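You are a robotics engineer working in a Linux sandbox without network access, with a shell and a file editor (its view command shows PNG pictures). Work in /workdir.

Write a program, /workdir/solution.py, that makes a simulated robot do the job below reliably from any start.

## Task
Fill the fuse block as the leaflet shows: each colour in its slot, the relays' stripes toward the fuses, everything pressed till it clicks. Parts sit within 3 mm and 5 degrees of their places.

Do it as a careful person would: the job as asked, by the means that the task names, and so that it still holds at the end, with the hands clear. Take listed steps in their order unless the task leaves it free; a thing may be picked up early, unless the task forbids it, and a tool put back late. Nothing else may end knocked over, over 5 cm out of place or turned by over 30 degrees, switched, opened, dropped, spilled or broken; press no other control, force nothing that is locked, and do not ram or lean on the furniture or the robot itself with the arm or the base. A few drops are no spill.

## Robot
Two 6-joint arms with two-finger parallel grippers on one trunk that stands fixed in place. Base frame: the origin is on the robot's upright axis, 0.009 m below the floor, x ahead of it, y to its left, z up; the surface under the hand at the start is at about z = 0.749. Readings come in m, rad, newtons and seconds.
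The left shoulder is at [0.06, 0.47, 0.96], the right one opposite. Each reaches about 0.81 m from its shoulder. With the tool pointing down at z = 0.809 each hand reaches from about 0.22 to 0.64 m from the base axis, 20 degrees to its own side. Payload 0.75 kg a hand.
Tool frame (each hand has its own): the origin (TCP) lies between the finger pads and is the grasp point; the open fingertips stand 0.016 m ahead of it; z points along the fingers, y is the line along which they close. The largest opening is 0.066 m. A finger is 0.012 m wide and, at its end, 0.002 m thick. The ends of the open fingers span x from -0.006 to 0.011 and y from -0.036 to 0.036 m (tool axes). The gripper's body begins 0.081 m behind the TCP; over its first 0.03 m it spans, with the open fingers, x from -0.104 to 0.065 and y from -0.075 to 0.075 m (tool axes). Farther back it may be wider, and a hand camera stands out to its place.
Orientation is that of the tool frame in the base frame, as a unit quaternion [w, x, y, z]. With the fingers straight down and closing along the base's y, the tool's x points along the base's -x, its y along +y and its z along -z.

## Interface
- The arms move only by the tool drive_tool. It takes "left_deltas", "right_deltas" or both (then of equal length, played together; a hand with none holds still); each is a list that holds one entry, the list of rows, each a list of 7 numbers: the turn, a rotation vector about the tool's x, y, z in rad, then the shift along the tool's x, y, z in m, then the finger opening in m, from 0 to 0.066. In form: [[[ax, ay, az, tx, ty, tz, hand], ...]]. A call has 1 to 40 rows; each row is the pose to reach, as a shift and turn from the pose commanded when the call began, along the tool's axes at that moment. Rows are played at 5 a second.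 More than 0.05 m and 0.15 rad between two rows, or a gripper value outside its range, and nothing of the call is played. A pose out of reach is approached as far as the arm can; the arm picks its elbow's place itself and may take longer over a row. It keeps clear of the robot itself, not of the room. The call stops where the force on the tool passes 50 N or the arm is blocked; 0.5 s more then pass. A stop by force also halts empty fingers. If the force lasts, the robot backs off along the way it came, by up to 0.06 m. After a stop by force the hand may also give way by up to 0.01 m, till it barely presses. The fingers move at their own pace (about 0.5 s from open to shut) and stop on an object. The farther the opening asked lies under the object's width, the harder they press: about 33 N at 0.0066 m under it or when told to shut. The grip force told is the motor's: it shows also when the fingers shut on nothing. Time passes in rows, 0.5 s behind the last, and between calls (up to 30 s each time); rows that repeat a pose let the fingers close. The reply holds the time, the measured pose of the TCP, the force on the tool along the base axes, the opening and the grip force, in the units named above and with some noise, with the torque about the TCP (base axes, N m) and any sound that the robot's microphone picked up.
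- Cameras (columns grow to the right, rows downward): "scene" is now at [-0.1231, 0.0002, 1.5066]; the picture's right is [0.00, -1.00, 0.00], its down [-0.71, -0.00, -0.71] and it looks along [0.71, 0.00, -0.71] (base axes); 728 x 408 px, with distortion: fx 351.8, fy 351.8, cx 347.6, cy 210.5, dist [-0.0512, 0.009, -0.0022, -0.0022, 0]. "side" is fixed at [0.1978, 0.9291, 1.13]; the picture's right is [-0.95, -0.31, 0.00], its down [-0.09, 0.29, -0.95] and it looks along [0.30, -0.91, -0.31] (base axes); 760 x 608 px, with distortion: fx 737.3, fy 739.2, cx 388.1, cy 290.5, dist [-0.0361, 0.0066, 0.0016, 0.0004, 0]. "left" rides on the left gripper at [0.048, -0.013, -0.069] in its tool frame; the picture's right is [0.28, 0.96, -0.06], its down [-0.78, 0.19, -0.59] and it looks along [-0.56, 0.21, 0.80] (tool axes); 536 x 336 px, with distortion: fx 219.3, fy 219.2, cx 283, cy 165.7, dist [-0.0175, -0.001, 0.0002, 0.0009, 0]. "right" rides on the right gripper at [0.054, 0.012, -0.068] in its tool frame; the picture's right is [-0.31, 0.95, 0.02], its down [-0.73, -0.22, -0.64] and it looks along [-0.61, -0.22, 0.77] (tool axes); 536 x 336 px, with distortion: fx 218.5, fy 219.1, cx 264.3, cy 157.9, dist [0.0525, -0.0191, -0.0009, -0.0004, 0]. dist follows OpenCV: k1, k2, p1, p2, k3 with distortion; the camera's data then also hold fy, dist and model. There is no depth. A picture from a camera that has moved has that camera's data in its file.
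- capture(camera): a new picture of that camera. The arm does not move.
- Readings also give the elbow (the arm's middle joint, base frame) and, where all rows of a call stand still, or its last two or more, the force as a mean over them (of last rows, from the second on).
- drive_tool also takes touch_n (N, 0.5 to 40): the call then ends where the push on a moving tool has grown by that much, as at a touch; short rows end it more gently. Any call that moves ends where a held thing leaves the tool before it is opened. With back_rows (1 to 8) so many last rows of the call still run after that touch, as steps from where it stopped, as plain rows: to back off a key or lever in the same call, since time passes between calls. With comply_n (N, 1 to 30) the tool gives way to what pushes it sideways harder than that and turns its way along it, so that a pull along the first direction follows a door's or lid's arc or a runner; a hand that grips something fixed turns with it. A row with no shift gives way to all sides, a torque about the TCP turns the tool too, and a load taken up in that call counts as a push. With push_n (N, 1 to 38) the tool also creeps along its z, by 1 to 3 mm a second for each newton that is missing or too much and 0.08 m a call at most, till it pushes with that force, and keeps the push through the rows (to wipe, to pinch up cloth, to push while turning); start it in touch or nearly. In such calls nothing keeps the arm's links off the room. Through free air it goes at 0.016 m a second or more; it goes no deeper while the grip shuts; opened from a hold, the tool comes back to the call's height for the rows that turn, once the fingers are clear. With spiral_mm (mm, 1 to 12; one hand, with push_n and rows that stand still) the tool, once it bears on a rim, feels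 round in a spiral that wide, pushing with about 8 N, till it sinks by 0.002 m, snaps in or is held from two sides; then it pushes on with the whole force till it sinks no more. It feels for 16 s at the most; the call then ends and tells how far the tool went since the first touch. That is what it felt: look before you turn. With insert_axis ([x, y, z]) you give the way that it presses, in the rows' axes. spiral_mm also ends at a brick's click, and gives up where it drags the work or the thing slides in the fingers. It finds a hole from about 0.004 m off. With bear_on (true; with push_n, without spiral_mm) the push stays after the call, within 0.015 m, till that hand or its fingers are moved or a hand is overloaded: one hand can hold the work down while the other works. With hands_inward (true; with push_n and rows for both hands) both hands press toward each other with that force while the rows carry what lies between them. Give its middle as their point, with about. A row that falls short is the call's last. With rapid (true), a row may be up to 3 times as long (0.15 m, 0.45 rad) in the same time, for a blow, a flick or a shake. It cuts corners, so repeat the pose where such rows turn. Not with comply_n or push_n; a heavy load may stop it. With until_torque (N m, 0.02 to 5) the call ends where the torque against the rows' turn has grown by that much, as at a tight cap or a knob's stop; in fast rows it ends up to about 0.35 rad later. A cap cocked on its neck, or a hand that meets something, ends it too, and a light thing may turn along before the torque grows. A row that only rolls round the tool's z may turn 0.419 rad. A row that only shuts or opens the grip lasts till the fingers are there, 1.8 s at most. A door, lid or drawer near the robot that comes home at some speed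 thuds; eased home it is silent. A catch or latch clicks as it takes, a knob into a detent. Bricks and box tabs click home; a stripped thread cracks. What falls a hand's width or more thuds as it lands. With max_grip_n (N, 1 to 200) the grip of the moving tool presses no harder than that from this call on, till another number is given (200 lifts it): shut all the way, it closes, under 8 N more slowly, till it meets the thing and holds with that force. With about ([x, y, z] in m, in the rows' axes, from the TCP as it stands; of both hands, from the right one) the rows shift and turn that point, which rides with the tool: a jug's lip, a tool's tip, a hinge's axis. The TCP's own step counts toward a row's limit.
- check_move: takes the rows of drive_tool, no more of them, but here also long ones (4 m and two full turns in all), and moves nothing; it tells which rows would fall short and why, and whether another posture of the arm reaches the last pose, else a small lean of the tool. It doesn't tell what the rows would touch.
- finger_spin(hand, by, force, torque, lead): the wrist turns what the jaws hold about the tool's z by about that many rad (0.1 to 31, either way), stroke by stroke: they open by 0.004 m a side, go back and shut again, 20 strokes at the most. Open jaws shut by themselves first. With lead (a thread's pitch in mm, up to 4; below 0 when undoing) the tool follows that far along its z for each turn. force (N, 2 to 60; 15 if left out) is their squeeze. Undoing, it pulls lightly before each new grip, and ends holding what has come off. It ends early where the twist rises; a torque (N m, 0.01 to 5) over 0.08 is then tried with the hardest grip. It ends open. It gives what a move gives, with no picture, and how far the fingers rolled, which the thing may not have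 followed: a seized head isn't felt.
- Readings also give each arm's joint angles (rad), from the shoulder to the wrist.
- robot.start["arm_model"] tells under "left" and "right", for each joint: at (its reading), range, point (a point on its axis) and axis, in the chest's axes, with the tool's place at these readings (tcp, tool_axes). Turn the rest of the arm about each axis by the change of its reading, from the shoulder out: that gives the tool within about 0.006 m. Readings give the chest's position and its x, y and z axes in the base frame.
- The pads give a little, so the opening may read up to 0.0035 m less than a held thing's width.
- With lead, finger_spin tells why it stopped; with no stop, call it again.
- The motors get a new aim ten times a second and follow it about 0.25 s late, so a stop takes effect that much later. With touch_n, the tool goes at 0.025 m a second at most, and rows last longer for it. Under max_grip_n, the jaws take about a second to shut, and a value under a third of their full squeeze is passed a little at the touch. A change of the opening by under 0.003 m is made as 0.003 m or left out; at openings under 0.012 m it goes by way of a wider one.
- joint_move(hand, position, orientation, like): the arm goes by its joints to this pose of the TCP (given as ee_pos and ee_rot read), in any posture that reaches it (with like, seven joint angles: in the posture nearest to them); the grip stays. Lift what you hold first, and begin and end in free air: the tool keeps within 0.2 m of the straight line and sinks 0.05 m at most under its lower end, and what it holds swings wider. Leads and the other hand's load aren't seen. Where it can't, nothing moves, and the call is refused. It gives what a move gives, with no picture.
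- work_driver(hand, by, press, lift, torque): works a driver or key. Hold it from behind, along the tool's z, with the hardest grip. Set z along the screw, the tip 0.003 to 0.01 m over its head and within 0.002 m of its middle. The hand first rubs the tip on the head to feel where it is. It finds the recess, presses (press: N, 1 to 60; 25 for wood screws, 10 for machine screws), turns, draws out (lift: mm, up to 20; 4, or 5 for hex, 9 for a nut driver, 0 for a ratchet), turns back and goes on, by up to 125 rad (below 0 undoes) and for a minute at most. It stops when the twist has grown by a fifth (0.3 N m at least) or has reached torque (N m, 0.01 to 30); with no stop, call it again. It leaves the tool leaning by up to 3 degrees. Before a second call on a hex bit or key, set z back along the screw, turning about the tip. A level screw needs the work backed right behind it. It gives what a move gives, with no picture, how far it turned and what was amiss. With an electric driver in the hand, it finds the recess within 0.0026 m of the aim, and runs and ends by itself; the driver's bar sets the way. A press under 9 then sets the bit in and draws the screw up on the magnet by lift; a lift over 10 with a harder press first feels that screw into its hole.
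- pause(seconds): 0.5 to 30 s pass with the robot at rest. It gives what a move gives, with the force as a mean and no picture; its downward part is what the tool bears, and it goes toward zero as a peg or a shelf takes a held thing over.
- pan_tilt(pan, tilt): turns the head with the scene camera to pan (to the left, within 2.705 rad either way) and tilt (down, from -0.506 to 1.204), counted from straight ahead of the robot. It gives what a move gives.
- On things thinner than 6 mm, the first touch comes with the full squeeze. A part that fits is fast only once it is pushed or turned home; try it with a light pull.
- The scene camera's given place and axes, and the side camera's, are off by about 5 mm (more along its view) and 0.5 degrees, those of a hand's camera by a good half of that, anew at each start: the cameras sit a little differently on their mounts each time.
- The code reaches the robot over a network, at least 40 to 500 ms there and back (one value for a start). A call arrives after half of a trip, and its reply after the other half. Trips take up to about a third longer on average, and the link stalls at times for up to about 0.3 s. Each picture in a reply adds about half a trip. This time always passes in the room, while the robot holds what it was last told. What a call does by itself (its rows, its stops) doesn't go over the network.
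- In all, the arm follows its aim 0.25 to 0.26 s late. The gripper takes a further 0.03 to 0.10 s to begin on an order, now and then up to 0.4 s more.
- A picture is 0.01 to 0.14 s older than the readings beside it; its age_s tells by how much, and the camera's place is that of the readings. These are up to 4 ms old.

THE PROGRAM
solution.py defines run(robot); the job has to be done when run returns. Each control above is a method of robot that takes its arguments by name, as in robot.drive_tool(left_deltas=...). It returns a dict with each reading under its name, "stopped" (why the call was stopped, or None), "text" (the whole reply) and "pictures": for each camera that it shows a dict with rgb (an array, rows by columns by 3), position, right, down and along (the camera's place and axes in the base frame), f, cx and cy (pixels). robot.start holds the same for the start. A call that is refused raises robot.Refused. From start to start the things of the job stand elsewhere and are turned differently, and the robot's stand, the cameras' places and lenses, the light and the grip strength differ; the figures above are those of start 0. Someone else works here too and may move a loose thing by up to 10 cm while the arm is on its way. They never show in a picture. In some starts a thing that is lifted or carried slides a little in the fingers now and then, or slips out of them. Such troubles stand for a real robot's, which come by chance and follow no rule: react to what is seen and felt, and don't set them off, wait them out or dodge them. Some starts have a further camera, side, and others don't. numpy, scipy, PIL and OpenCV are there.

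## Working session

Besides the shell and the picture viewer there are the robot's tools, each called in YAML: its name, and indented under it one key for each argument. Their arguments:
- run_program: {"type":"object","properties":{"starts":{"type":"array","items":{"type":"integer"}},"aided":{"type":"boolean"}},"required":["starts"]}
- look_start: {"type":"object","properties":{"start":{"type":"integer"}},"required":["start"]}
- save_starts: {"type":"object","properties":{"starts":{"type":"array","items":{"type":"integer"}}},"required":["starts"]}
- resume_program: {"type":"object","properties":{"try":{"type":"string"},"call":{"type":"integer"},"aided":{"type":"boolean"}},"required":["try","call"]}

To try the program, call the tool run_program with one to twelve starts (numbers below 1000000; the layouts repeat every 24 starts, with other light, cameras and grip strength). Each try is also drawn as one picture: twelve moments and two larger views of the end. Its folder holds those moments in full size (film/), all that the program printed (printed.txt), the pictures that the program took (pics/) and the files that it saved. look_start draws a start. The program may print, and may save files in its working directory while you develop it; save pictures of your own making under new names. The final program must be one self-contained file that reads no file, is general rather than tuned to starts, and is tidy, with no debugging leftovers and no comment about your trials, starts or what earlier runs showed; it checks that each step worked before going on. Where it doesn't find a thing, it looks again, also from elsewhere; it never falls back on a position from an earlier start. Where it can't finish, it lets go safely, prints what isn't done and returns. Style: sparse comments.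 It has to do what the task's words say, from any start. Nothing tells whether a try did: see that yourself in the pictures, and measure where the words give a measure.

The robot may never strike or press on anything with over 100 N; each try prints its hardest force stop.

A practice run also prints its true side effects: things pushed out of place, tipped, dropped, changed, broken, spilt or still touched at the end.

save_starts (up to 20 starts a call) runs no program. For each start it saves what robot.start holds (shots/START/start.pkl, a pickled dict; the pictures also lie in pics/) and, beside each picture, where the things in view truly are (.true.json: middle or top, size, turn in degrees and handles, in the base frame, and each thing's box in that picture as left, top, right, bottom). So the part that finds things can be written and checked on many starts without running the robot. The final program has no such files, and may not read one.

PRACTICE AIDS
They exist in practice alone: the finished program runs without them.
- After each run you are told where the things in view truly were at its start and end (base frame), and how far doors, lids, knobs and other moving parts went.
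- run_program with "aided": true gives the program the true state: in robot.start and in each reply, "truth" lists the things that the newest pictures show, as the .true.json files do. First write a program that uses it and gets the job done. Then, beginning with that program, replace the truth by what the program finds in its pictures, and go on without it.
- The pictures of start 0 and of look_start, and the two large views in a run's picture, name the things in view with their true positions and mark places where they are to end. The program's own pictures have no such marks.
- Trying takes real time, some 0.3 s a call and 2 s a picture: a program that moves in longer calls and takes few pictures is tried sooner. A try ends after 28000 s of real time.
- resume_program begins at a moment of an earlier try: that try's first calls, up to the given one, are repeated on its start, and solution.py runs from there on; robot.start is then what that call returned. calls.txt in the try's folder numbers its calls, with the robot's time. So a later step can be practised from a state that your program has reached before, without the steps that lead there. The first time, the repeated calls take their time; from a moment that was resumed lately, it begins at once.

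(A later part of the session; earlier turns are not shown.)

View /workdir/v/a.png

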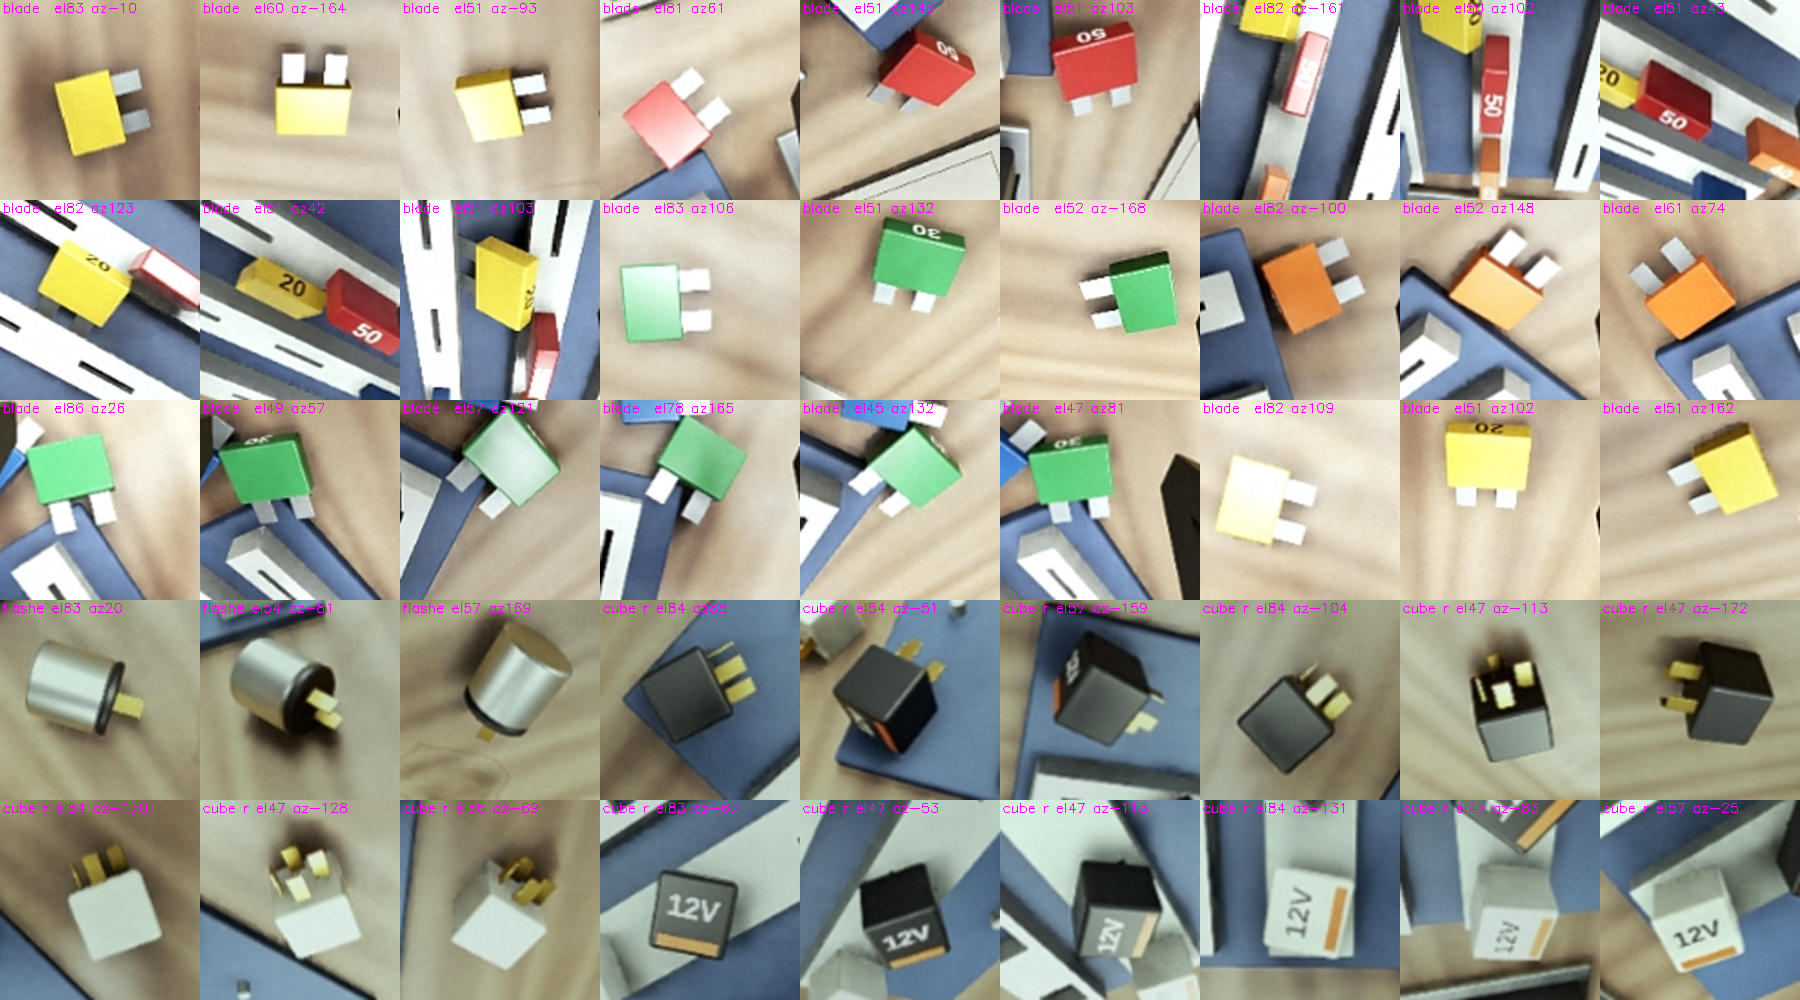

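run_program:
  starts: [0,1,2,3,4,6,7,8,9,34,12,13]
  aided: true

```text
start 0: the program ran to its end; ended at 221 s after 168 calls; force stops 0; side effects: none; picture: runs/017_start0/film.png
truly, at the start (base frame, m): fuse block middle [0.497, 0.038, 0.783], turned -88.0 degrees; cube relay middle [0.457, -0.374, 0.763], turned 73.0 degrees; cube relay middle [0.469, 0.372, 0.777], turned 151.0 degrees; cube relay middle [0.478, 0.318, 0.777], turned 45.0 degrees; cube relay middle [0.377, -0.257, 0.763], turned 149.0 degrees; cube relay middle [0.527, -0.131, 0.763], turned -63.0 degrees; flasher can middle [0.652, -0.326, 0.764], turned 25.0 degrees; blade fuse middle [0.515, 0.453, 0.753], turned 159.0 degrees; blade fuse middle [0.351, 0.414, 0.753], turned 6.0 degrees; blade fuse middle [0.681, 0.342, 0.753], turned 148.0 degrees; blade fuse middle [0.406, 0.209, 0.758], turned 85.0 degrees; blade fuse middle [0.387, 0.043, 0.753], turned -170.0 degrees; blade fuse middle [0.543, 0.214, 0.753], turned 173.0 degrees; blade fuse middle [0.517, -0.293, 0.776], turned -92.0 degrees; blade fuse middle [0.49, -0.285, 0.774], turned 99.0 degrees; blade fuse middle [0.709, 0.283, 0.753], turned 21.0 degrees
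truly, at the end (base frame, m): fuse block middle [0.497, 0.038, 0.783], turned -88.0 degrees; cube relay middle [0.457, -0.374, 0.763], turned 73.0 degrees; cube relay middle [0.469, 0.372, 0.777], turned 151.0 degrees; cube relay middle [0.478, 0.318, 0.777], turned 45.0 degrees; cube relay middle [0.377, -0.257, 0.763], turned 149.0 degrees; cube relay middle [0.527, -0.131, 0.763], turned -63.0 degrees; flasher can middle [0.652, -0.326, 0.764], turned 25.0 degrees; blade fuse middle [0.515, 0.453, 0.753], turned 159.0 degrees; blade fuse middle [0.351, 0.414, 0.753], turned 6.0 degrees; blade fuse middle [0.681, 0.342, 0.753], turned 148.0 degrees; blade fuse middle [0.406, 0.209, 0.758], turned 85.0 degrees; blade fuse middle [0.387, 0.043, 0.753], turned -170.0 degrees; blade fuse middle [0.543, 0.214, 0.753], turned 173.0 degrees; blade fuse middle [0.517, -0.293, 0.776], turned -92.0 degrees; blade fuse middle [0.49, -0.285, 0.774], turned 99.0 degrees; blade fuse middle [0.709, 0.283, 0.753], turned 21.0 degrees

start 1: the program ran to its end; ended at 229 s after 168 calls; force stops 0; side effects: none; picture: runs/017_start1/film.png
truly, at the start (base frame, m): fuse block middle [0.467, 0.027, 0.767], turned -108.0 degrees; cube relay middle [0.511, -0.395, 0.747], turned -164.0 degrees; cube relay middle [0.511, -0.243, 0.761], turned -80.0 degrees; cube relay middle [0.51, -0.188, 0.761], turned -92.0 degrees; cube relay middle [0.564, -0.387, 0.747], turned 154.0 degrees; cube relay middle [0.625, -0.215, 0.751], turned 28.0 degrees; flasher can middle [0.389, -0.256, 0.748], turned -34.0 degrees; blade fuse middle [0.585, 0.481, 0.737], turned -50.0 degrees; blade fuse middle [0.407, 0.294, 0.737], turned 160.0 degrees; blade fuse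 middle [0.676, 0.413, 0.737], turned -153.0 degrees; blade fuse middle [0.482, 0.403, 0.737], turned -20.0 degrees; blade fuse middle [0.59, 0.417, 0.737], turned 100.0 degrees; blade fuse middle [0.73, 0.351, 0.737], turned -156.0 degrees; blade fuse middle [0.533, 0.336, 0.76], turned -157.0 degrees; blade fuse middle [0.556, 0.293, 0.76], turned -91.0 degrees; blade fuse middle [0.512, 0.461, 0.737], turned 58.0 degrees
truly, at the end (base frame, m): fuse block middle [0.467, 0.027, 0.767], turned -108.0 degrees; cube relay middle [0.511, -0.395, 0.747], turned -164.0 degrees; cube relay middle [0.513, -0.245, 0.767], turned -110.0 degrees; cube relay middle [0.51, -0.188, 0.761], turned -92.0 degrees; cube relay middle [0.564, -0.387, 0.747], turned 154.0 degrees; cube relay middle [0.625, -0.215, 0.751], turned 28.0 degrees; flasher can middle [0.389, -0.256, 0.748], turned -34.0 degrees; blade fuse middle [0.585, 0.481, 0.737], turned -50.0 degrees; blade fuse middle [0.407, 0.294, 0.737], turned 160.0 degrees; blade fuse middle [0.676, 0.413, 0.737], turned -153.0 degrees; blade fuse middle [0.455, 0.472, 0.737], turned -22.0 degrees; blade fuse middle [0.59, 0.417, 0.737], turned 100.0 degrees; blade fuse middle [0.73, 0.351, 0.737], turned -156.0 degrees; blade fuse middle [0.531, 0.305, 0.753], turned -43.0 degrees; blade fuse middle [0.556, 0.293, 0.76], turned -91.0 degrees; blade fuse middle [0.512, 0.461, 0.737], turned 58.0 degrees

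start 2: the program ran to its end; ended at 221 s after 166 calls; force stops 0; side effects: none; picture: runs/017_start2/film.png
truly, at the start (base frame, m): fuse block middle [0.495, -0.103, 0.782], turned -99.0 degrees; cube relay middle [0.348, -0.289, 0.764], turned -170.0 degrees; cube relay middle [0.445, -0.376, 0.777], turned 27.0 degrees; cube relay middle [0.456, -0.322, 0.777], turned -101.0 degrees; cube relay middle [0.367, -0.486, 0.762], turned 85.0 degrees; cube relay middle [0.363, -0.228, 0.762], turned -57.0 degrees; flasher can middle [0.247, -0.403, 0.763], turned -18.0 degrees; blade fuse middle [0.416, 0.289, 0.752], turned 61.0 degrees; blade fuse middle [0.718, 0.255, 0.752], turned -50.0 degrees; blade fuse middle [0.497, 0.335, 0.752], turned 136.0 degrees; blade fuse middle [0.621, 0.309, 0.752], turned 169.0 degrees; blade fuse middle [0.43, 0.118, 0.755], turned -121.0 degrees; blade fuse middle [0.595, 0.252, 0.758], turned -152.0 degrees; blade fuse middle [0.521, 0.166, 0.775], turned -99.0 degrees; blade fuse middle [0.565, 0.159, 0.775], turned -99.0 degrees; blade fuse middle [0.303, -0.06, 0.752], turned -82.0 degrees
truly, at the end (base frame, m): fuse block middle [0.496, -0.133, 0.782], turned -99.0 degrees; cube relay middle [0.347, -0.286, 0.762], turned -179.0 degrees; cube relay middle [0.445, -0.376, 0.777], turned 27.0 degrees; cube relay middle [0.456, -0.322, 0.777], turned -101.0 degrees; cube relay middle [0.367, -0.486, 0.762], turned 85.0 degrees; cube relay middle [0.363, -0.228, 0.762], turned -57.0 degrees; flasher can middle [0.247, -0.403, 0.763], turned -18.0 degrees; blade fuse middle [0.416, 0.289, 0.752], turned 61.0 degrees; blade fuse middle [0.718, 0.255, 0.752], turned -50.0 degrees; blade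 fuse middle [0.497, 0.335, 0.752], turned 136.0 degrees; blade fuse middle [0.621, 0.309, 0.752], turned 169.0 degrees; blade fuse middle [0.43, 0.118, 0.755], turned -121.0 degrees; blade fuse middle [0.595, 0.252, 0.758], turned -152.0 degrees; blade fuse middle [0.521, 0.166, 0.775], turned -99.0 degrees; blade fuse middle [0.565, 0.159, 0.775], turned -99.0 degrees; blade fuse middle [0.303, -0.06, 0.752], turned -82.0 degrees

start 3: the program ran to its end; ended at 236 s after 168 calls; force stops 0; side effects: none; picture: runs/017_start3/film.png
truly, at the start (base frame, m): fuse block middle [0.498, -0.033, 0.769], turned -103.0 degrees; cube relay middle [0.383, -0.375, 0.749], turned 161.0 degrees; cube relay middle [0.501, 0.254, 0.764], turned -85.0 degrees; cube relay middle [0.525, 0.319, 0.764], turned -148.0 degrees; cube relay middle [0.44, 0.308, 0.757], turned 112.0 degrees; cube relay middle [0.663, -0.28, 0.749], turned -37.0 degrees; flasher can middle [0.374, -0.309, 0.75], turned -142.0 degrees; blade fuse middle [0.345, 0.107, 0.739], turned -7.0 degrees; blade fuse middle [0.512, 0.423, 0.739], turned -40.0 degrees; blade fuse middle [0.268, 0.264, 0.739], turned 73.0 degrees; blade fuse middle [0.402, 0.364, 0.739], turned 135.0 degrees; blade fuse middle [0.294, -0.018, 0.739], turned -32.0 degrees; blade fuse middle [0.56, 0.146, 0.739], turned 67.0 degrees; blade fuse middle [0.48, -0.308, 0.762], turned -90.0 degrees; blade fuse middle [0.524, -0.308, 0.762], turned -90.0 degrees; blade fuse middle [0.685, 0.321, 0.739], turned 162.0 degrees
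truly, at the end (base frame, m): fuse block middle [0.498, -0.033, 0.769], turned -103.0 degrees; cube relay middle [0.383, -0.375, 0.749], turned 161.0 degrees; cube relay middle [0.501, 0.254, 0.764], turned -85.0 degrees; cube relay middle [0.525, 0.319, 0.764], turned -148.0 degrees; cube relay middle [0.44, 0.308, 0.757], turned 93.0 degrees; cube relay middle [0.744, -0.293, 0.749], turned -35.0 degrees; flasher can middle [0.374, -0.309, 0.75], turned -142.0 degrees; blade fuse middle [0.345, 0.107, 0.739], turned -7.0 degrees; blade fuse middle [0.512, 0.423, 0.739], turned -40.0 degrees; blade fuse middle [0.268, 0.264, 0.739], turned 73.0 degrees; blade fuse middle [0.402, 0.364, 0.739], turned 135.0 degrees; blade fuse middle [0.294, -0.018, 0.739], turned -32.0 degrees; blade fuse middle [0.56, 0.146, 0.739], turned 67.0 degrees; blade fuse middle [0.48, -0.308, 0.762], turned -90.0 degrees; blade fuse middle [0.524, -0.308, 0.762], turned -90.0 degrees; blade fuse middle [0.685, 0.321, 0.739], turned 162.0 degrees

start 4: the program ran to its end; ended at 202 s after 168 calls; force stops 0; side effects: none; picture: runs/017_start4/film.png
truly, at the start (base frame, m): fuse block middle [0.521, -0.037, 0.783], turned -104.0 degrees; cube relay middle [0.497, -0.466, 0.763], turned 21.0 degrees; cube relay middle [0.472, -0.321, 0.777], turned 72.0 degrees; cube relay middle [0.456, -0.243, 0.777], turned -91.0 degrees; cube relay middle [0.592, -0.385, 0.763], turned 74.0 degrees; cube relay middle [0.597, -0.332, 0.763], turned 22.0 degrees; flasher can middle [0.436, -0.426, 0.764], turned 95.0 degrees; blade fuse middle [0.307, 0.067, 0.753], turned 13.0 degrees; blade fuse middle [0.697, 0.398, 0.753], turned 13.0 degrees; blade fuse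 middle [0.63, 0.111, 0.756], turned 51.0 degrees; blade fuse middle [0.394, 0.243, 0.753], turned -88.0 degrees; blade fuse middle [0.456, 0.363, 0.753], turned 13.0 degrees; blade fuse middle [0.402, -0.016, 0.753], turned -113.0 degrees; blade fuse middle [0.54, 0.228, 0.776], turned -106.0 degrees; blade fuse middle [0.582, 0.216, 0.776], turned -106.0 degrees; blade fuse middle [0.519, 0.426, 0.753], turned -140.0 degrees
truly, at the end (base frame, m): fuse block middle [0.521, -0.037, 0.783], turned -104.0 degrees; cube relay middle [0.497, -0.466, 0.763], turned 21.0 degrees; cube relay middle [0.472, -0.321, 0.777], turned 72.0 degrees; cube relay middle [0.456, -0.243, 0.777], turned -91.0 degrees; cube relay middle [0.592, -0.385, 0.763], turned 74.0 degrees; cube relay middle [0.597, -0.332, 0.763], turned 22.0 degrees; flasher can middle [0.436, -0.426, 0.764], turned 95.0 degrees; blade fuse middle [0.307, 0.067, 0.753], turned 13.0 degrees; blade fuse middle [0.697, 0.398, 0.753], turned 13.0 degrees; blade fuse middle [0.618, 0.123, 0.755], turned 52.0 degrees; blade fuse middle [0.39, 0.174, 0.753], turned -88.0 degrees; blade fuse middle [0.456, 0.363, 0.753], turned 13.0 degrees; blade fuse middle [0.402, -0.016, 0.753], turned -113.0 degrees; blade fuse middle [0.529, 0.248, 0.776], turned -109.0 degrees; blade fuse middle [0.571, 0.233, 0.776], turned -109.0 degrees; blade fuse middle [0.519, 0.426, 0.753], turned -140.0 degrees

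start 6: the program ran to its end; ended at 265 s after 168 calls; force stops 0; side effects: none; picture: runs/017_start6/film.png
truly, at the start (base frame, m): fuse block middle [0.538, -0.082, 0.773], turned -90.0 degrees; cube relay middle [0.417, -0.378, 0.761], turned 175.0 degrees; cube relay middle [0.518, -0.291, 0.767], turned -44.0 degrees; cube relay middle [0.509, -0.345, 0.767], turned 119.0 degrees; cube relay middle [0.414, -0.3, 0.758], turned 151.0 degrees; cube relay middle [0.379, -0.249, 0.753], turned 73.0 degrees; flasher can middle [0.622, -0.354, 0.754], turned -23.0 degrees; blade fuse middle [0.593, 0.293, 0.747], turned 67.0 degrees; blade fuse middle [0.561, 0.34, 0.743], turned 2.0 degrees; blade fuse middle [0.499, 0.166, 0.764], turned 94.0 degrees; blade fuse middle [0.694, 0.279, 0.743], turned -152.0 degrees; blade fuse middle [0.373, 0.311, 0.743], turned 89.0 degrees; blade fuse middle [0.558, 0.099, 0.748], turned 69.0 degrees; blade fuse middle [0.53, 0.197, 0.766], turned -94.0 degrees; blade fuse middle [0.573, 0.194, 0.766], turned -94.0 degrees; blade fuse middle [0.402, 0.137, 0.743], turned -15.0 degrees
truly, at the end (base frame, m): fuse block middle [0.538, -0.082, 0.773], turned -90.0 degrees; cube relay middle [0.417, -0.378, 0.761], turned 175.0 degrees; cube relay middle [0.518, -0.291, 0.767], turned -44.0 degrees; cube relay middle [0.509, -0.345, 0.767], turned 119.0 degrees; cube relay middle [0.414, -0.3, 0.758], turned 151.0 degrees; cube relay middle [0.379, -0.249, 0.753], turned 73.0 degrees; flasher can middle [0.622, -0.354, 0.754], turned -23.0 degrees; blade fuse middle [0.593, 0.293, 0.747], turned 67.0 degrees; blade fuse middle [0.561, 0.34, 0.743], turned 2.0 degrees; blade fuse middle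 [0.499, 0.166, 0.764], turned 94.0 degrees; blade fuse middle [0.694, 0.279, 0.743], turned -152.0 degrees; blade fuse middle [0.373, 0.311, 0.743], turned 89.0 degrees; blade fuse middle [0.558, 0.099, 0.748], turned 69.0 degrees; blade fuse middle [0.53, 0.197, 0.766], turned -94.0 degrees; blade fuse middle [0.573, 0.194, 0.766], turned -94.0 degrees; blade fuse middle [0.402, 0.137, 0.743], turned -15.0 degrees

start 7: the program ran to its end; ended at 232 s after 168 calls; force stops 0; side effects: none; picture: runs/017_start7/film.png
truly, at the start (base frame, m): fuse block middle [0.501, 0.124, 0.778], turned -86.0 degrees; cube relay middle [0.724, -0.182, 0.758], turned 177.0 degrees; cube relay middle [0.369, 0.399, 0.766], turned -158.0 degrees; cube relay middle [0.439, 0.439, 0.773], turned -126.0 degrees; cube relay middle [0.403, 0.374, 0.766], turned 74.0 degrees; cube relay middle [0.638, -0.191, 0.758], turned -62.0 degrees; flasher can middle [0.644, -0.258, 0.759], turned 149.0 degrees; blade fuse middle [0.461, 0.483, 0.751], turned -177.0 degrees; blade fuse middle [0.346, 0.188, 0.749], turned -30.0 degrees; blade fuse middle [0.565, -0.191, 0.765], turned 115.0 degrees; blade fuse middle [0.593, 0.371, 0.749], turned -116.0 degrees; blade fuse middle [0.463, 0.55, 0.749], turned 136.0 degrees; blade fuse middle [0.27, 0.319, 0.749], turned 136.0 degrees; blade fuse middle [0.491, -0.14, 0.771], turned -85.0 degrees; blade fuse middle [0.535, -0.137, 0.771], turned -85.0 degrees; blade fuse middle [0.54, 0.476, 0.753], turned -176.0 degrees
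truly, at the end (base frame, m): fuse block middle [0.501, 0.124, 0.778], turned -86.0 degrees; cube relay middle [0.724, -0.182, 0.758], turned 177.0 degrees; cube relay middle [0.369, 0.399, 0.766], turned -158.0 degrees; cube relay middle [0.439, 0.439, 0.773], turned -126.0 degrees; cube relay middle [0.403, 0.374, 0.766], turned 74.0 degrees; cube relay middle [0.638, -0.191, 0.758], turned -62.0 degrees; flasher can middle [0.644, -0.258, 0.759], turned 149.0 degrees; blade fuse middle [0.461, 0.483, 0.751], turned -177.0 degrees; blade fuse middle [0.346, 0.188, 0.749], turned -30.0 degrees; blade fuse middle [0.565, -0.191, 0.765], turned 115.0 degrees; blade fuse middle [0.593, 0.371, 0.749], turned -116.0 degrees; blade fuse middle [0.463, 0.55, 0.749], turned 136.0 degrees; blade fuse middle [0.27, 0.319, 0.749], turned 136.0 degrees; blade fuse middle [0.491, -0.14, 0.771], turned -85.0 degrees; blade fuse middle [0.534, -0.136, 0.771], turned -85.0 degrees; blade fuse middle [0.54, 0.476, 0.753], turned -176.0 degrees

start 8: the program ran to its end; ended at 220 s after 174 calls; force stops 0; side effects: none; picture: runs/017_start8/film.png
truly, at the start (base frame, m): fuse block middle [0.556, 0.015, 0.772], turned -83.0 degrees; cube relay middle [0.419, -0.143, 0.752], turned 1.0 degrees; cube relay middle [0.56, -0.231, 0.767], turned -78.0 degrees; cube relay middle [0.574, -0.285, 0.767], turned -77.0 degrees; cube relay middle [0.685, -0.234, 0.752], turned 50.0 degrees; cube relay middle [0.75, -0.355, 0.752], turned 1.0 degrees; flasher can middle [0.5, -0.342, 0.761], turned 0.0 degrees; blade fuse middle [0.315, 0.337, 0.743], turned 122.0 degrees; blade fuse middle [0.35, 0.0, 0.743], turned -160.0 degrees; blade fuse middle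 [0.46, 0.394, 0.743], turned 155.0 degrees; blade fuse middle [0.422, 0.041, 0.743], turned 115.0 degrees; blade fuse middle [0.648, 0.383, 0.743], turned 136.0 degrees; blade fuse middle [0.595, 0.209, 0.751], turned -99.0 degrees; blade fuse middle [0.466, 0.259, 0.765], turned -77.0 degrees; blade fuse middle [0.509, 0.268, 0.765], turned -77.0 degrees; blade fuse middle [0.354, 0.144, 0.743], turned -64.0 degrees
truly, at the end (base frame, m): fuse block middle [0.556, 0.015, 0.772], turned -83.0 degrees; cube relay middle [0.419, -0.143, 0.752], turned 1.0 degrees; cube relay middle [0.56, -0.231, 0.767], turned -78.0 degrees; cube relay middle [0.574, -0.285, 0.767], turned -77.0 degrees; cube relay middle [0.685, -0.234, 0.752], turned 50.0 degrees; cube relay middle [0.75, -0.355, 0.752], turned 1.0 degrees; flasher can middle [0.5, -0.342, 0.761], turned 0.0 degrees; blade fuse middle [0.315, 0.337, 0.743], turned 122.0 degrees; blade fuse middle [0.35, 0.0, 0.743], turned -160.0 degrees; blade fuse middle [0.46, 0.394, 0.743], turned 155.0 degrees; blade fuse middle [0.422, 0.041, 0.743], turned 115.0 degrees; blade fuse middle [0.648, 0.383, 0.743], turned 136.0 degrees; blade fuse middle [0.595, 0.209, 0.751], turned -99.0 degrees; blade fuse middle [0.466, 0.259, 0.765], turned -77.0 degrees; blade fuse middle [0.509, 0.268, 0.765], turned -77.0 degrees; blade fuse middle [0.354, 0.144, 0.743], turned -64.0 degrees

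start 9: the program ran to its end; ended at 206 s after 166 calls; force stops 0; side effects: none; picture: runs/017_start9/film.png
truly, at the start (base frame, m): fuse block middle [0.537, -0.085, 0.779], turned -108.0 degrees; cube relay middle [0.403, -0.411, 0.767], turned -127.0 degrees; cube relay middle [0.475, -0.358, 0.774], turned -120.0 degrees; cube relay middle [0.502, -0.31, 0.774], turned -120.0 degrees; cube relay middle [0.634, -0.334, 0.759], turned -173.0 degrees; cube relay middle [0.571, -0.272, 0.764], turned 72.0 degrees; flasher can middle [0.447, -0.486, 0.76], turned -157.0 degrees; blade fuse middle [0.407, 0.025, 0.75], turned -23.0 degrees; blade fuse middle [0.676, 0.334, 0.75], turned -84.0 degrees; blade fuse middle [0.573, 0.102, 0.75], turned -19.0 degrees; blade fuse middle [0.541, 0.377, 0.75], turned 81.0 degrees; blade fuse middle [0.442, 0.121, 0.75], turned -52.0 degrees; blade fuse middle [0.394, 0.293, 0.75], turned 26.0 degrees; blade fuse middle [0.58, 0.216, 0.772], turned -109.0 degrees; blade fuse middle [0.605, 0.153, 0.772], turned 71.0 degrees; blade fuse middle [0.566, 0.262, 0.77], turned 61.0 degrees
truly, at the end (base frame, m): fuse block middle [0.537, -0.085, 0.779], turned -108.0 degrees; cube relay middle [0.403, -0.411, 0.767], turned -127.0 degrees; cube relay middle [0.475, -0.358, 0.774], turned -120.0 degrees; cube relay middle [0.502, -0.31, 0.774], turned -120.0 degrees; cube relay middle [0.634, -0.334, 0.759], turned -173.0 degrees; cube relay middle [0.571, -0.272, 0.764], turned 72.0 degrees; flasher can middle [0.447, -0.486, 0.76], turned -157.0 degrees; blade fuse middle [0.407, 0.025, 0.75], turned -23.0 degrees; blade fuse middle [0.676, 0.334, 0.75], turned -84.0 degrees; blade fuse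 middle [0.573, 0.102, 0.75], turned -19.0 degrees; blade fuse middle [0.541, 0.377, 0.75], turned 81.0 degrees; blade fuse middle [0.442, 0.121, 0.75], turned -52.0 degrees; blade fuse middle [0.394, 0.293, 0.75], turned 26.0 degrees; blade fuse middle [0.58, 0.216, 0.772], turned -109.0 degrees; blade fuse middle [0.605, 0.154, 0.772], turned 73.0 degrees; blade fuse middle [0.574, 0.255, 0.765], turned 71.0 degrees

start 34: the program ran to its end; ended at 230 s after 168 calls; force stops 0; side effects: none; picture: runs/017_start34/film.png
truly, at the start (base frame, m): fuse block middle [0.513, -0.107, 0.771], turned -79.0 degrees; cube relay middle [0.589, -0.469, 0.756], turned -64.0 degrees; cube relay middle [0.533, -0.379, 0.765], turned -119.0 degrees; cube relay middle [0.521, -0.326, 0.765], turned -35.0 degrees; cube relay middle [0.699, -0.426, 0.751], turned -88.0 degrees; cube relay middle [0.673, -0.49, 0.751], turned -38.0 degrees; flasher can middle [0.362, -0.4, 0.752], turned 31.0 degrees; blade fuse middle [0.425, 0.256, 0.744], turned 153.0 degrees; blade fuse middle [0.508, 0.368, 0.741], turned -158.0 degrees; blade fuse middle [0.409, 0.069, 0.744], turned -66.0 degrees; blade fuse middle [0.411, 0.332, 0.741], turned -105.0 degrees; blade fuse middle [0.332, 0.008, 0.741], turned -46.0 degrees; blade fuse middle [0.403, 0.119, 0.744], turned -82.0 degrees; blade fuse middle [0.475, 0.161, 0.764], turned -85.0 degrees; blade fuse middle [0.519, 0.165, 0.764], turned -85.0 degrees; blade fuse middle [0.606, 0.042, 0.741], turned 72.0 degrees
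truly, at the end (base frame, m): fuse block middle [0.513, -0.107, 0.771], turned -79.0 degrees; cube relay middle [0.589, -0.469, 0.756], turned -64.0 degrees; cube relay middle [0.533, -0.379, 0.765], turned -119.0 degrees; cube relay middle [0.521, -0.326, 0.765], turned -35.0 degrees; cube relay middle [0.699, -0.426, 0.751], turned -88.0 degrees; cube relay middle [0.673, -0.49, 0.751], turned -38.0 degrees; flasher can middle [0.362, -0.4, 0.752], turned 31.0 degrees; blade fuse middle [0.425, 0.256, 0.744], turned 153.0 degrees; blade fuse middle [0.508, 0.368, 0.741], turned -158.0 degrees; blade fuse middle [0.409, 0.069, 0.744], turned -66.0 degrees; blade fuse middle [0.411, 0.332, 0.741], turned -105.0 degrees; blade fuse middle [0.332, 0.008, 0.741], turned -46.0 degrees; blade fuse middle [0.403, 0.119, 0.744], turned -82.0 degrees; blade fuse middle [0.475, 0.161, 0.764], turned -85.0 degrees; blade fuse middle [0.519, 0.165, 0.764], turned -85.0 degrees; blade fuse middle [0.606, 0.042, 0.741], turned 72.0 degrees

start 12: the program ran to its end; ended at 215 s after 170 calls; force stops 0; side effects: none; picture: runs/017_start12/film.png
truly, at the start (base frame, m): fuse block middle [0.489, 0.005, 0.778], turned -85.0 degrees; cube relay middle [0.412, -0.3, 0.758], turned -162.0 degrees; cube relay middle [0.422, 0.26, 0.766], turned 149.0 degrees; cube relay middle [0.458, 0.352, 0.772], turned -137.0 degrees; cube relay middle [0.385, -0.111, 0.758], turned -171.0 degrees; cube relay middle [0.698, -0.295, 0.758], turned -58.0 degrees; flasher can middle [0.547, -0.372, 0.759], turned 37.0 degrees; blade fuse middle [0.599, 0.239, 0.748], turned 123.0 degrees; blade fuse middle [0.631, 0.393, 0.748], turned -16.0 degrees; blade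 fuse middle [0.471, 0.423, 0.748], turned -6.0 degrees; blade fuse middle [0.321, 0.247, 0.748], turned -34.0 degrees; blade fuse middle [0.435, 0.19, 0.748], turned -97.0 degrees; blade fuse middle [0.328, 0.066, 0.748], turned 24.0 degrees; blade fuse middle [0.513, -0.261, 0.771], turned -75.0 degrees; blade fuse middle [0.531, -0.243, 0.762], turned 105.0 degrees; blade fuse middle [0.289, 0.346, 0.748], turned -122.0 degrees
truly, at the end (base frame, m): fuse block middle [0.489, 0.005, 0.778], turned -85.0 degrees; cube relay middle [0.415, -0.3, 0.758], turned -162.0 degrees; cube relay middle [0.414, 0.231, 0.766], turned -106.0 degrees; cube relay middle [0.429, 0.27, 0.772], turned -156.0 degrees; cube relay middle [0.385, -0.111, 0.758], turned -171.0 degrees; cube relay middle [0.72, -0.295, 0.758], turned -93.0 degrees; flasher can middle [0.556, -0.388, 0.759], turned -64.0 degrees; blade fuse middle [0.599, 0.239, 0.748], turned 123.0 degrees; blade fuse middle [0.631, 0.393, 0.748], turned -16.0 degrees; blade fuse middle [0.471, 0.423, 0.748], turned -6.0 degrees; blade fuse middle [0.321, 0.247, 0.748], turned -34.0 degrees; blade fuse middle [0.435, 0.19, 0.748], turned -97.0 degrees; blade fuse middle [0.328, 0.066, 0.748], turned 24.0 degrees; blade fuse middle [0.552, -0.263, 0.771], turned -63.0 degrees; blade fuse middle [0.565, -0.242, 0.762], turned 116.0 degrees; blade fuse middle [0.289, 0.346, 0.748], turned -122.0 degrees

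start 13: the program ran to its end; ended at 269 s after 170 calls; force stops 0; side effects: none; picture: runs/017_start13/film.png
truly, at the start (base frame, m): fuse block middle [0.542, 0.064, 0.776], turned -85.0 degrees; cube relay middle [0.653, -0.368, 0.756], turned -44.0 degrees; cube relay middle [0.55, -0.206, 0.771], turned -50.0 degrees; cube relay middle [0.545, -0.151, 0.771], turned -137.0 degrees; cube relay middle [0.403, -0.21, 0.756], turned 14.0 degrees; cube relay middle [0.687, -0.236, 0.756], turned 146.0 degrees; flasher can middle [0.421, -0.167, 0.757], turned -81.0 degrees; blade fuse middle [0.381, 0.393, 0.753], turned -149.0 degrees; blade fuse middle [0.44, 0.408, 0.751], turned 115.0 degrees; blade fuse middle [0.59, 0.419, 0.746], turned -84.0 degrees; blade fuse middle [0.332, 0.214, 0.746], turned -171.0 degrees; blade fuse middle [0.428, -0.001, 0.746], turned -171.0 degrees; blade fuse middle [0.448, 0.247, 0.76], turned 97.0 degrees; blade fuse middle [0.461, 0.312, 0.769], turned -83.0 degrees; blade fuse middle [0.505, 0.317, 0.769], turned -83.0 degrees; blade fuse middle [0.69, 0.375, 0.746], turned -110.0 degrees
truly, at the end (base frame, m): fuse block middle [0.542, 0.064, 0.776], turned -85.0 degrees; cube relay middle [0.653, -0.368, 0.756], turned -44.0 degrees; cube relay middle [0.449, -0.217, 0.765], turned 126.0 degrees; cube relay middle [0.545, -0.151, 0.771], turned -137.0 degrees; cube relay middle [0.403, -0.21, 0.756], turned 14.0 degrees; cube relay middle [0.687, -0.236, 0.756], turned 146.0 degrees; flasher can middle [0.421, -0.167, 0.757], turned -81.0 degrees; blade fuse middle [0.381, 0.393, 0.753], turned -149.0 degrees; blade fuse middle [0.44, 0.408, 0.751], turned 115.0 degrees; blade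 fuse middle [0.59, 0.419, 0.746], turned -84.0 degrees; blade fuse middle [0.332, 0.214, 0.746], turned -171.0 degrees; blade fuse middle [0.428, -0.001, 0.746], turned -171.0 degrees; blade fuse middle [0.448, 0.247, 0.76], turned 97.0 degrees; blade fuse middle [0.461, 0.312, 0.769], turned -83.0 degrees; blade fuse middle [0.505, 0.317, 0.769], turned -83.0 degrees; blade fuse middle [0.69, 0.375, 0.746], turned -110.0 degrees
```

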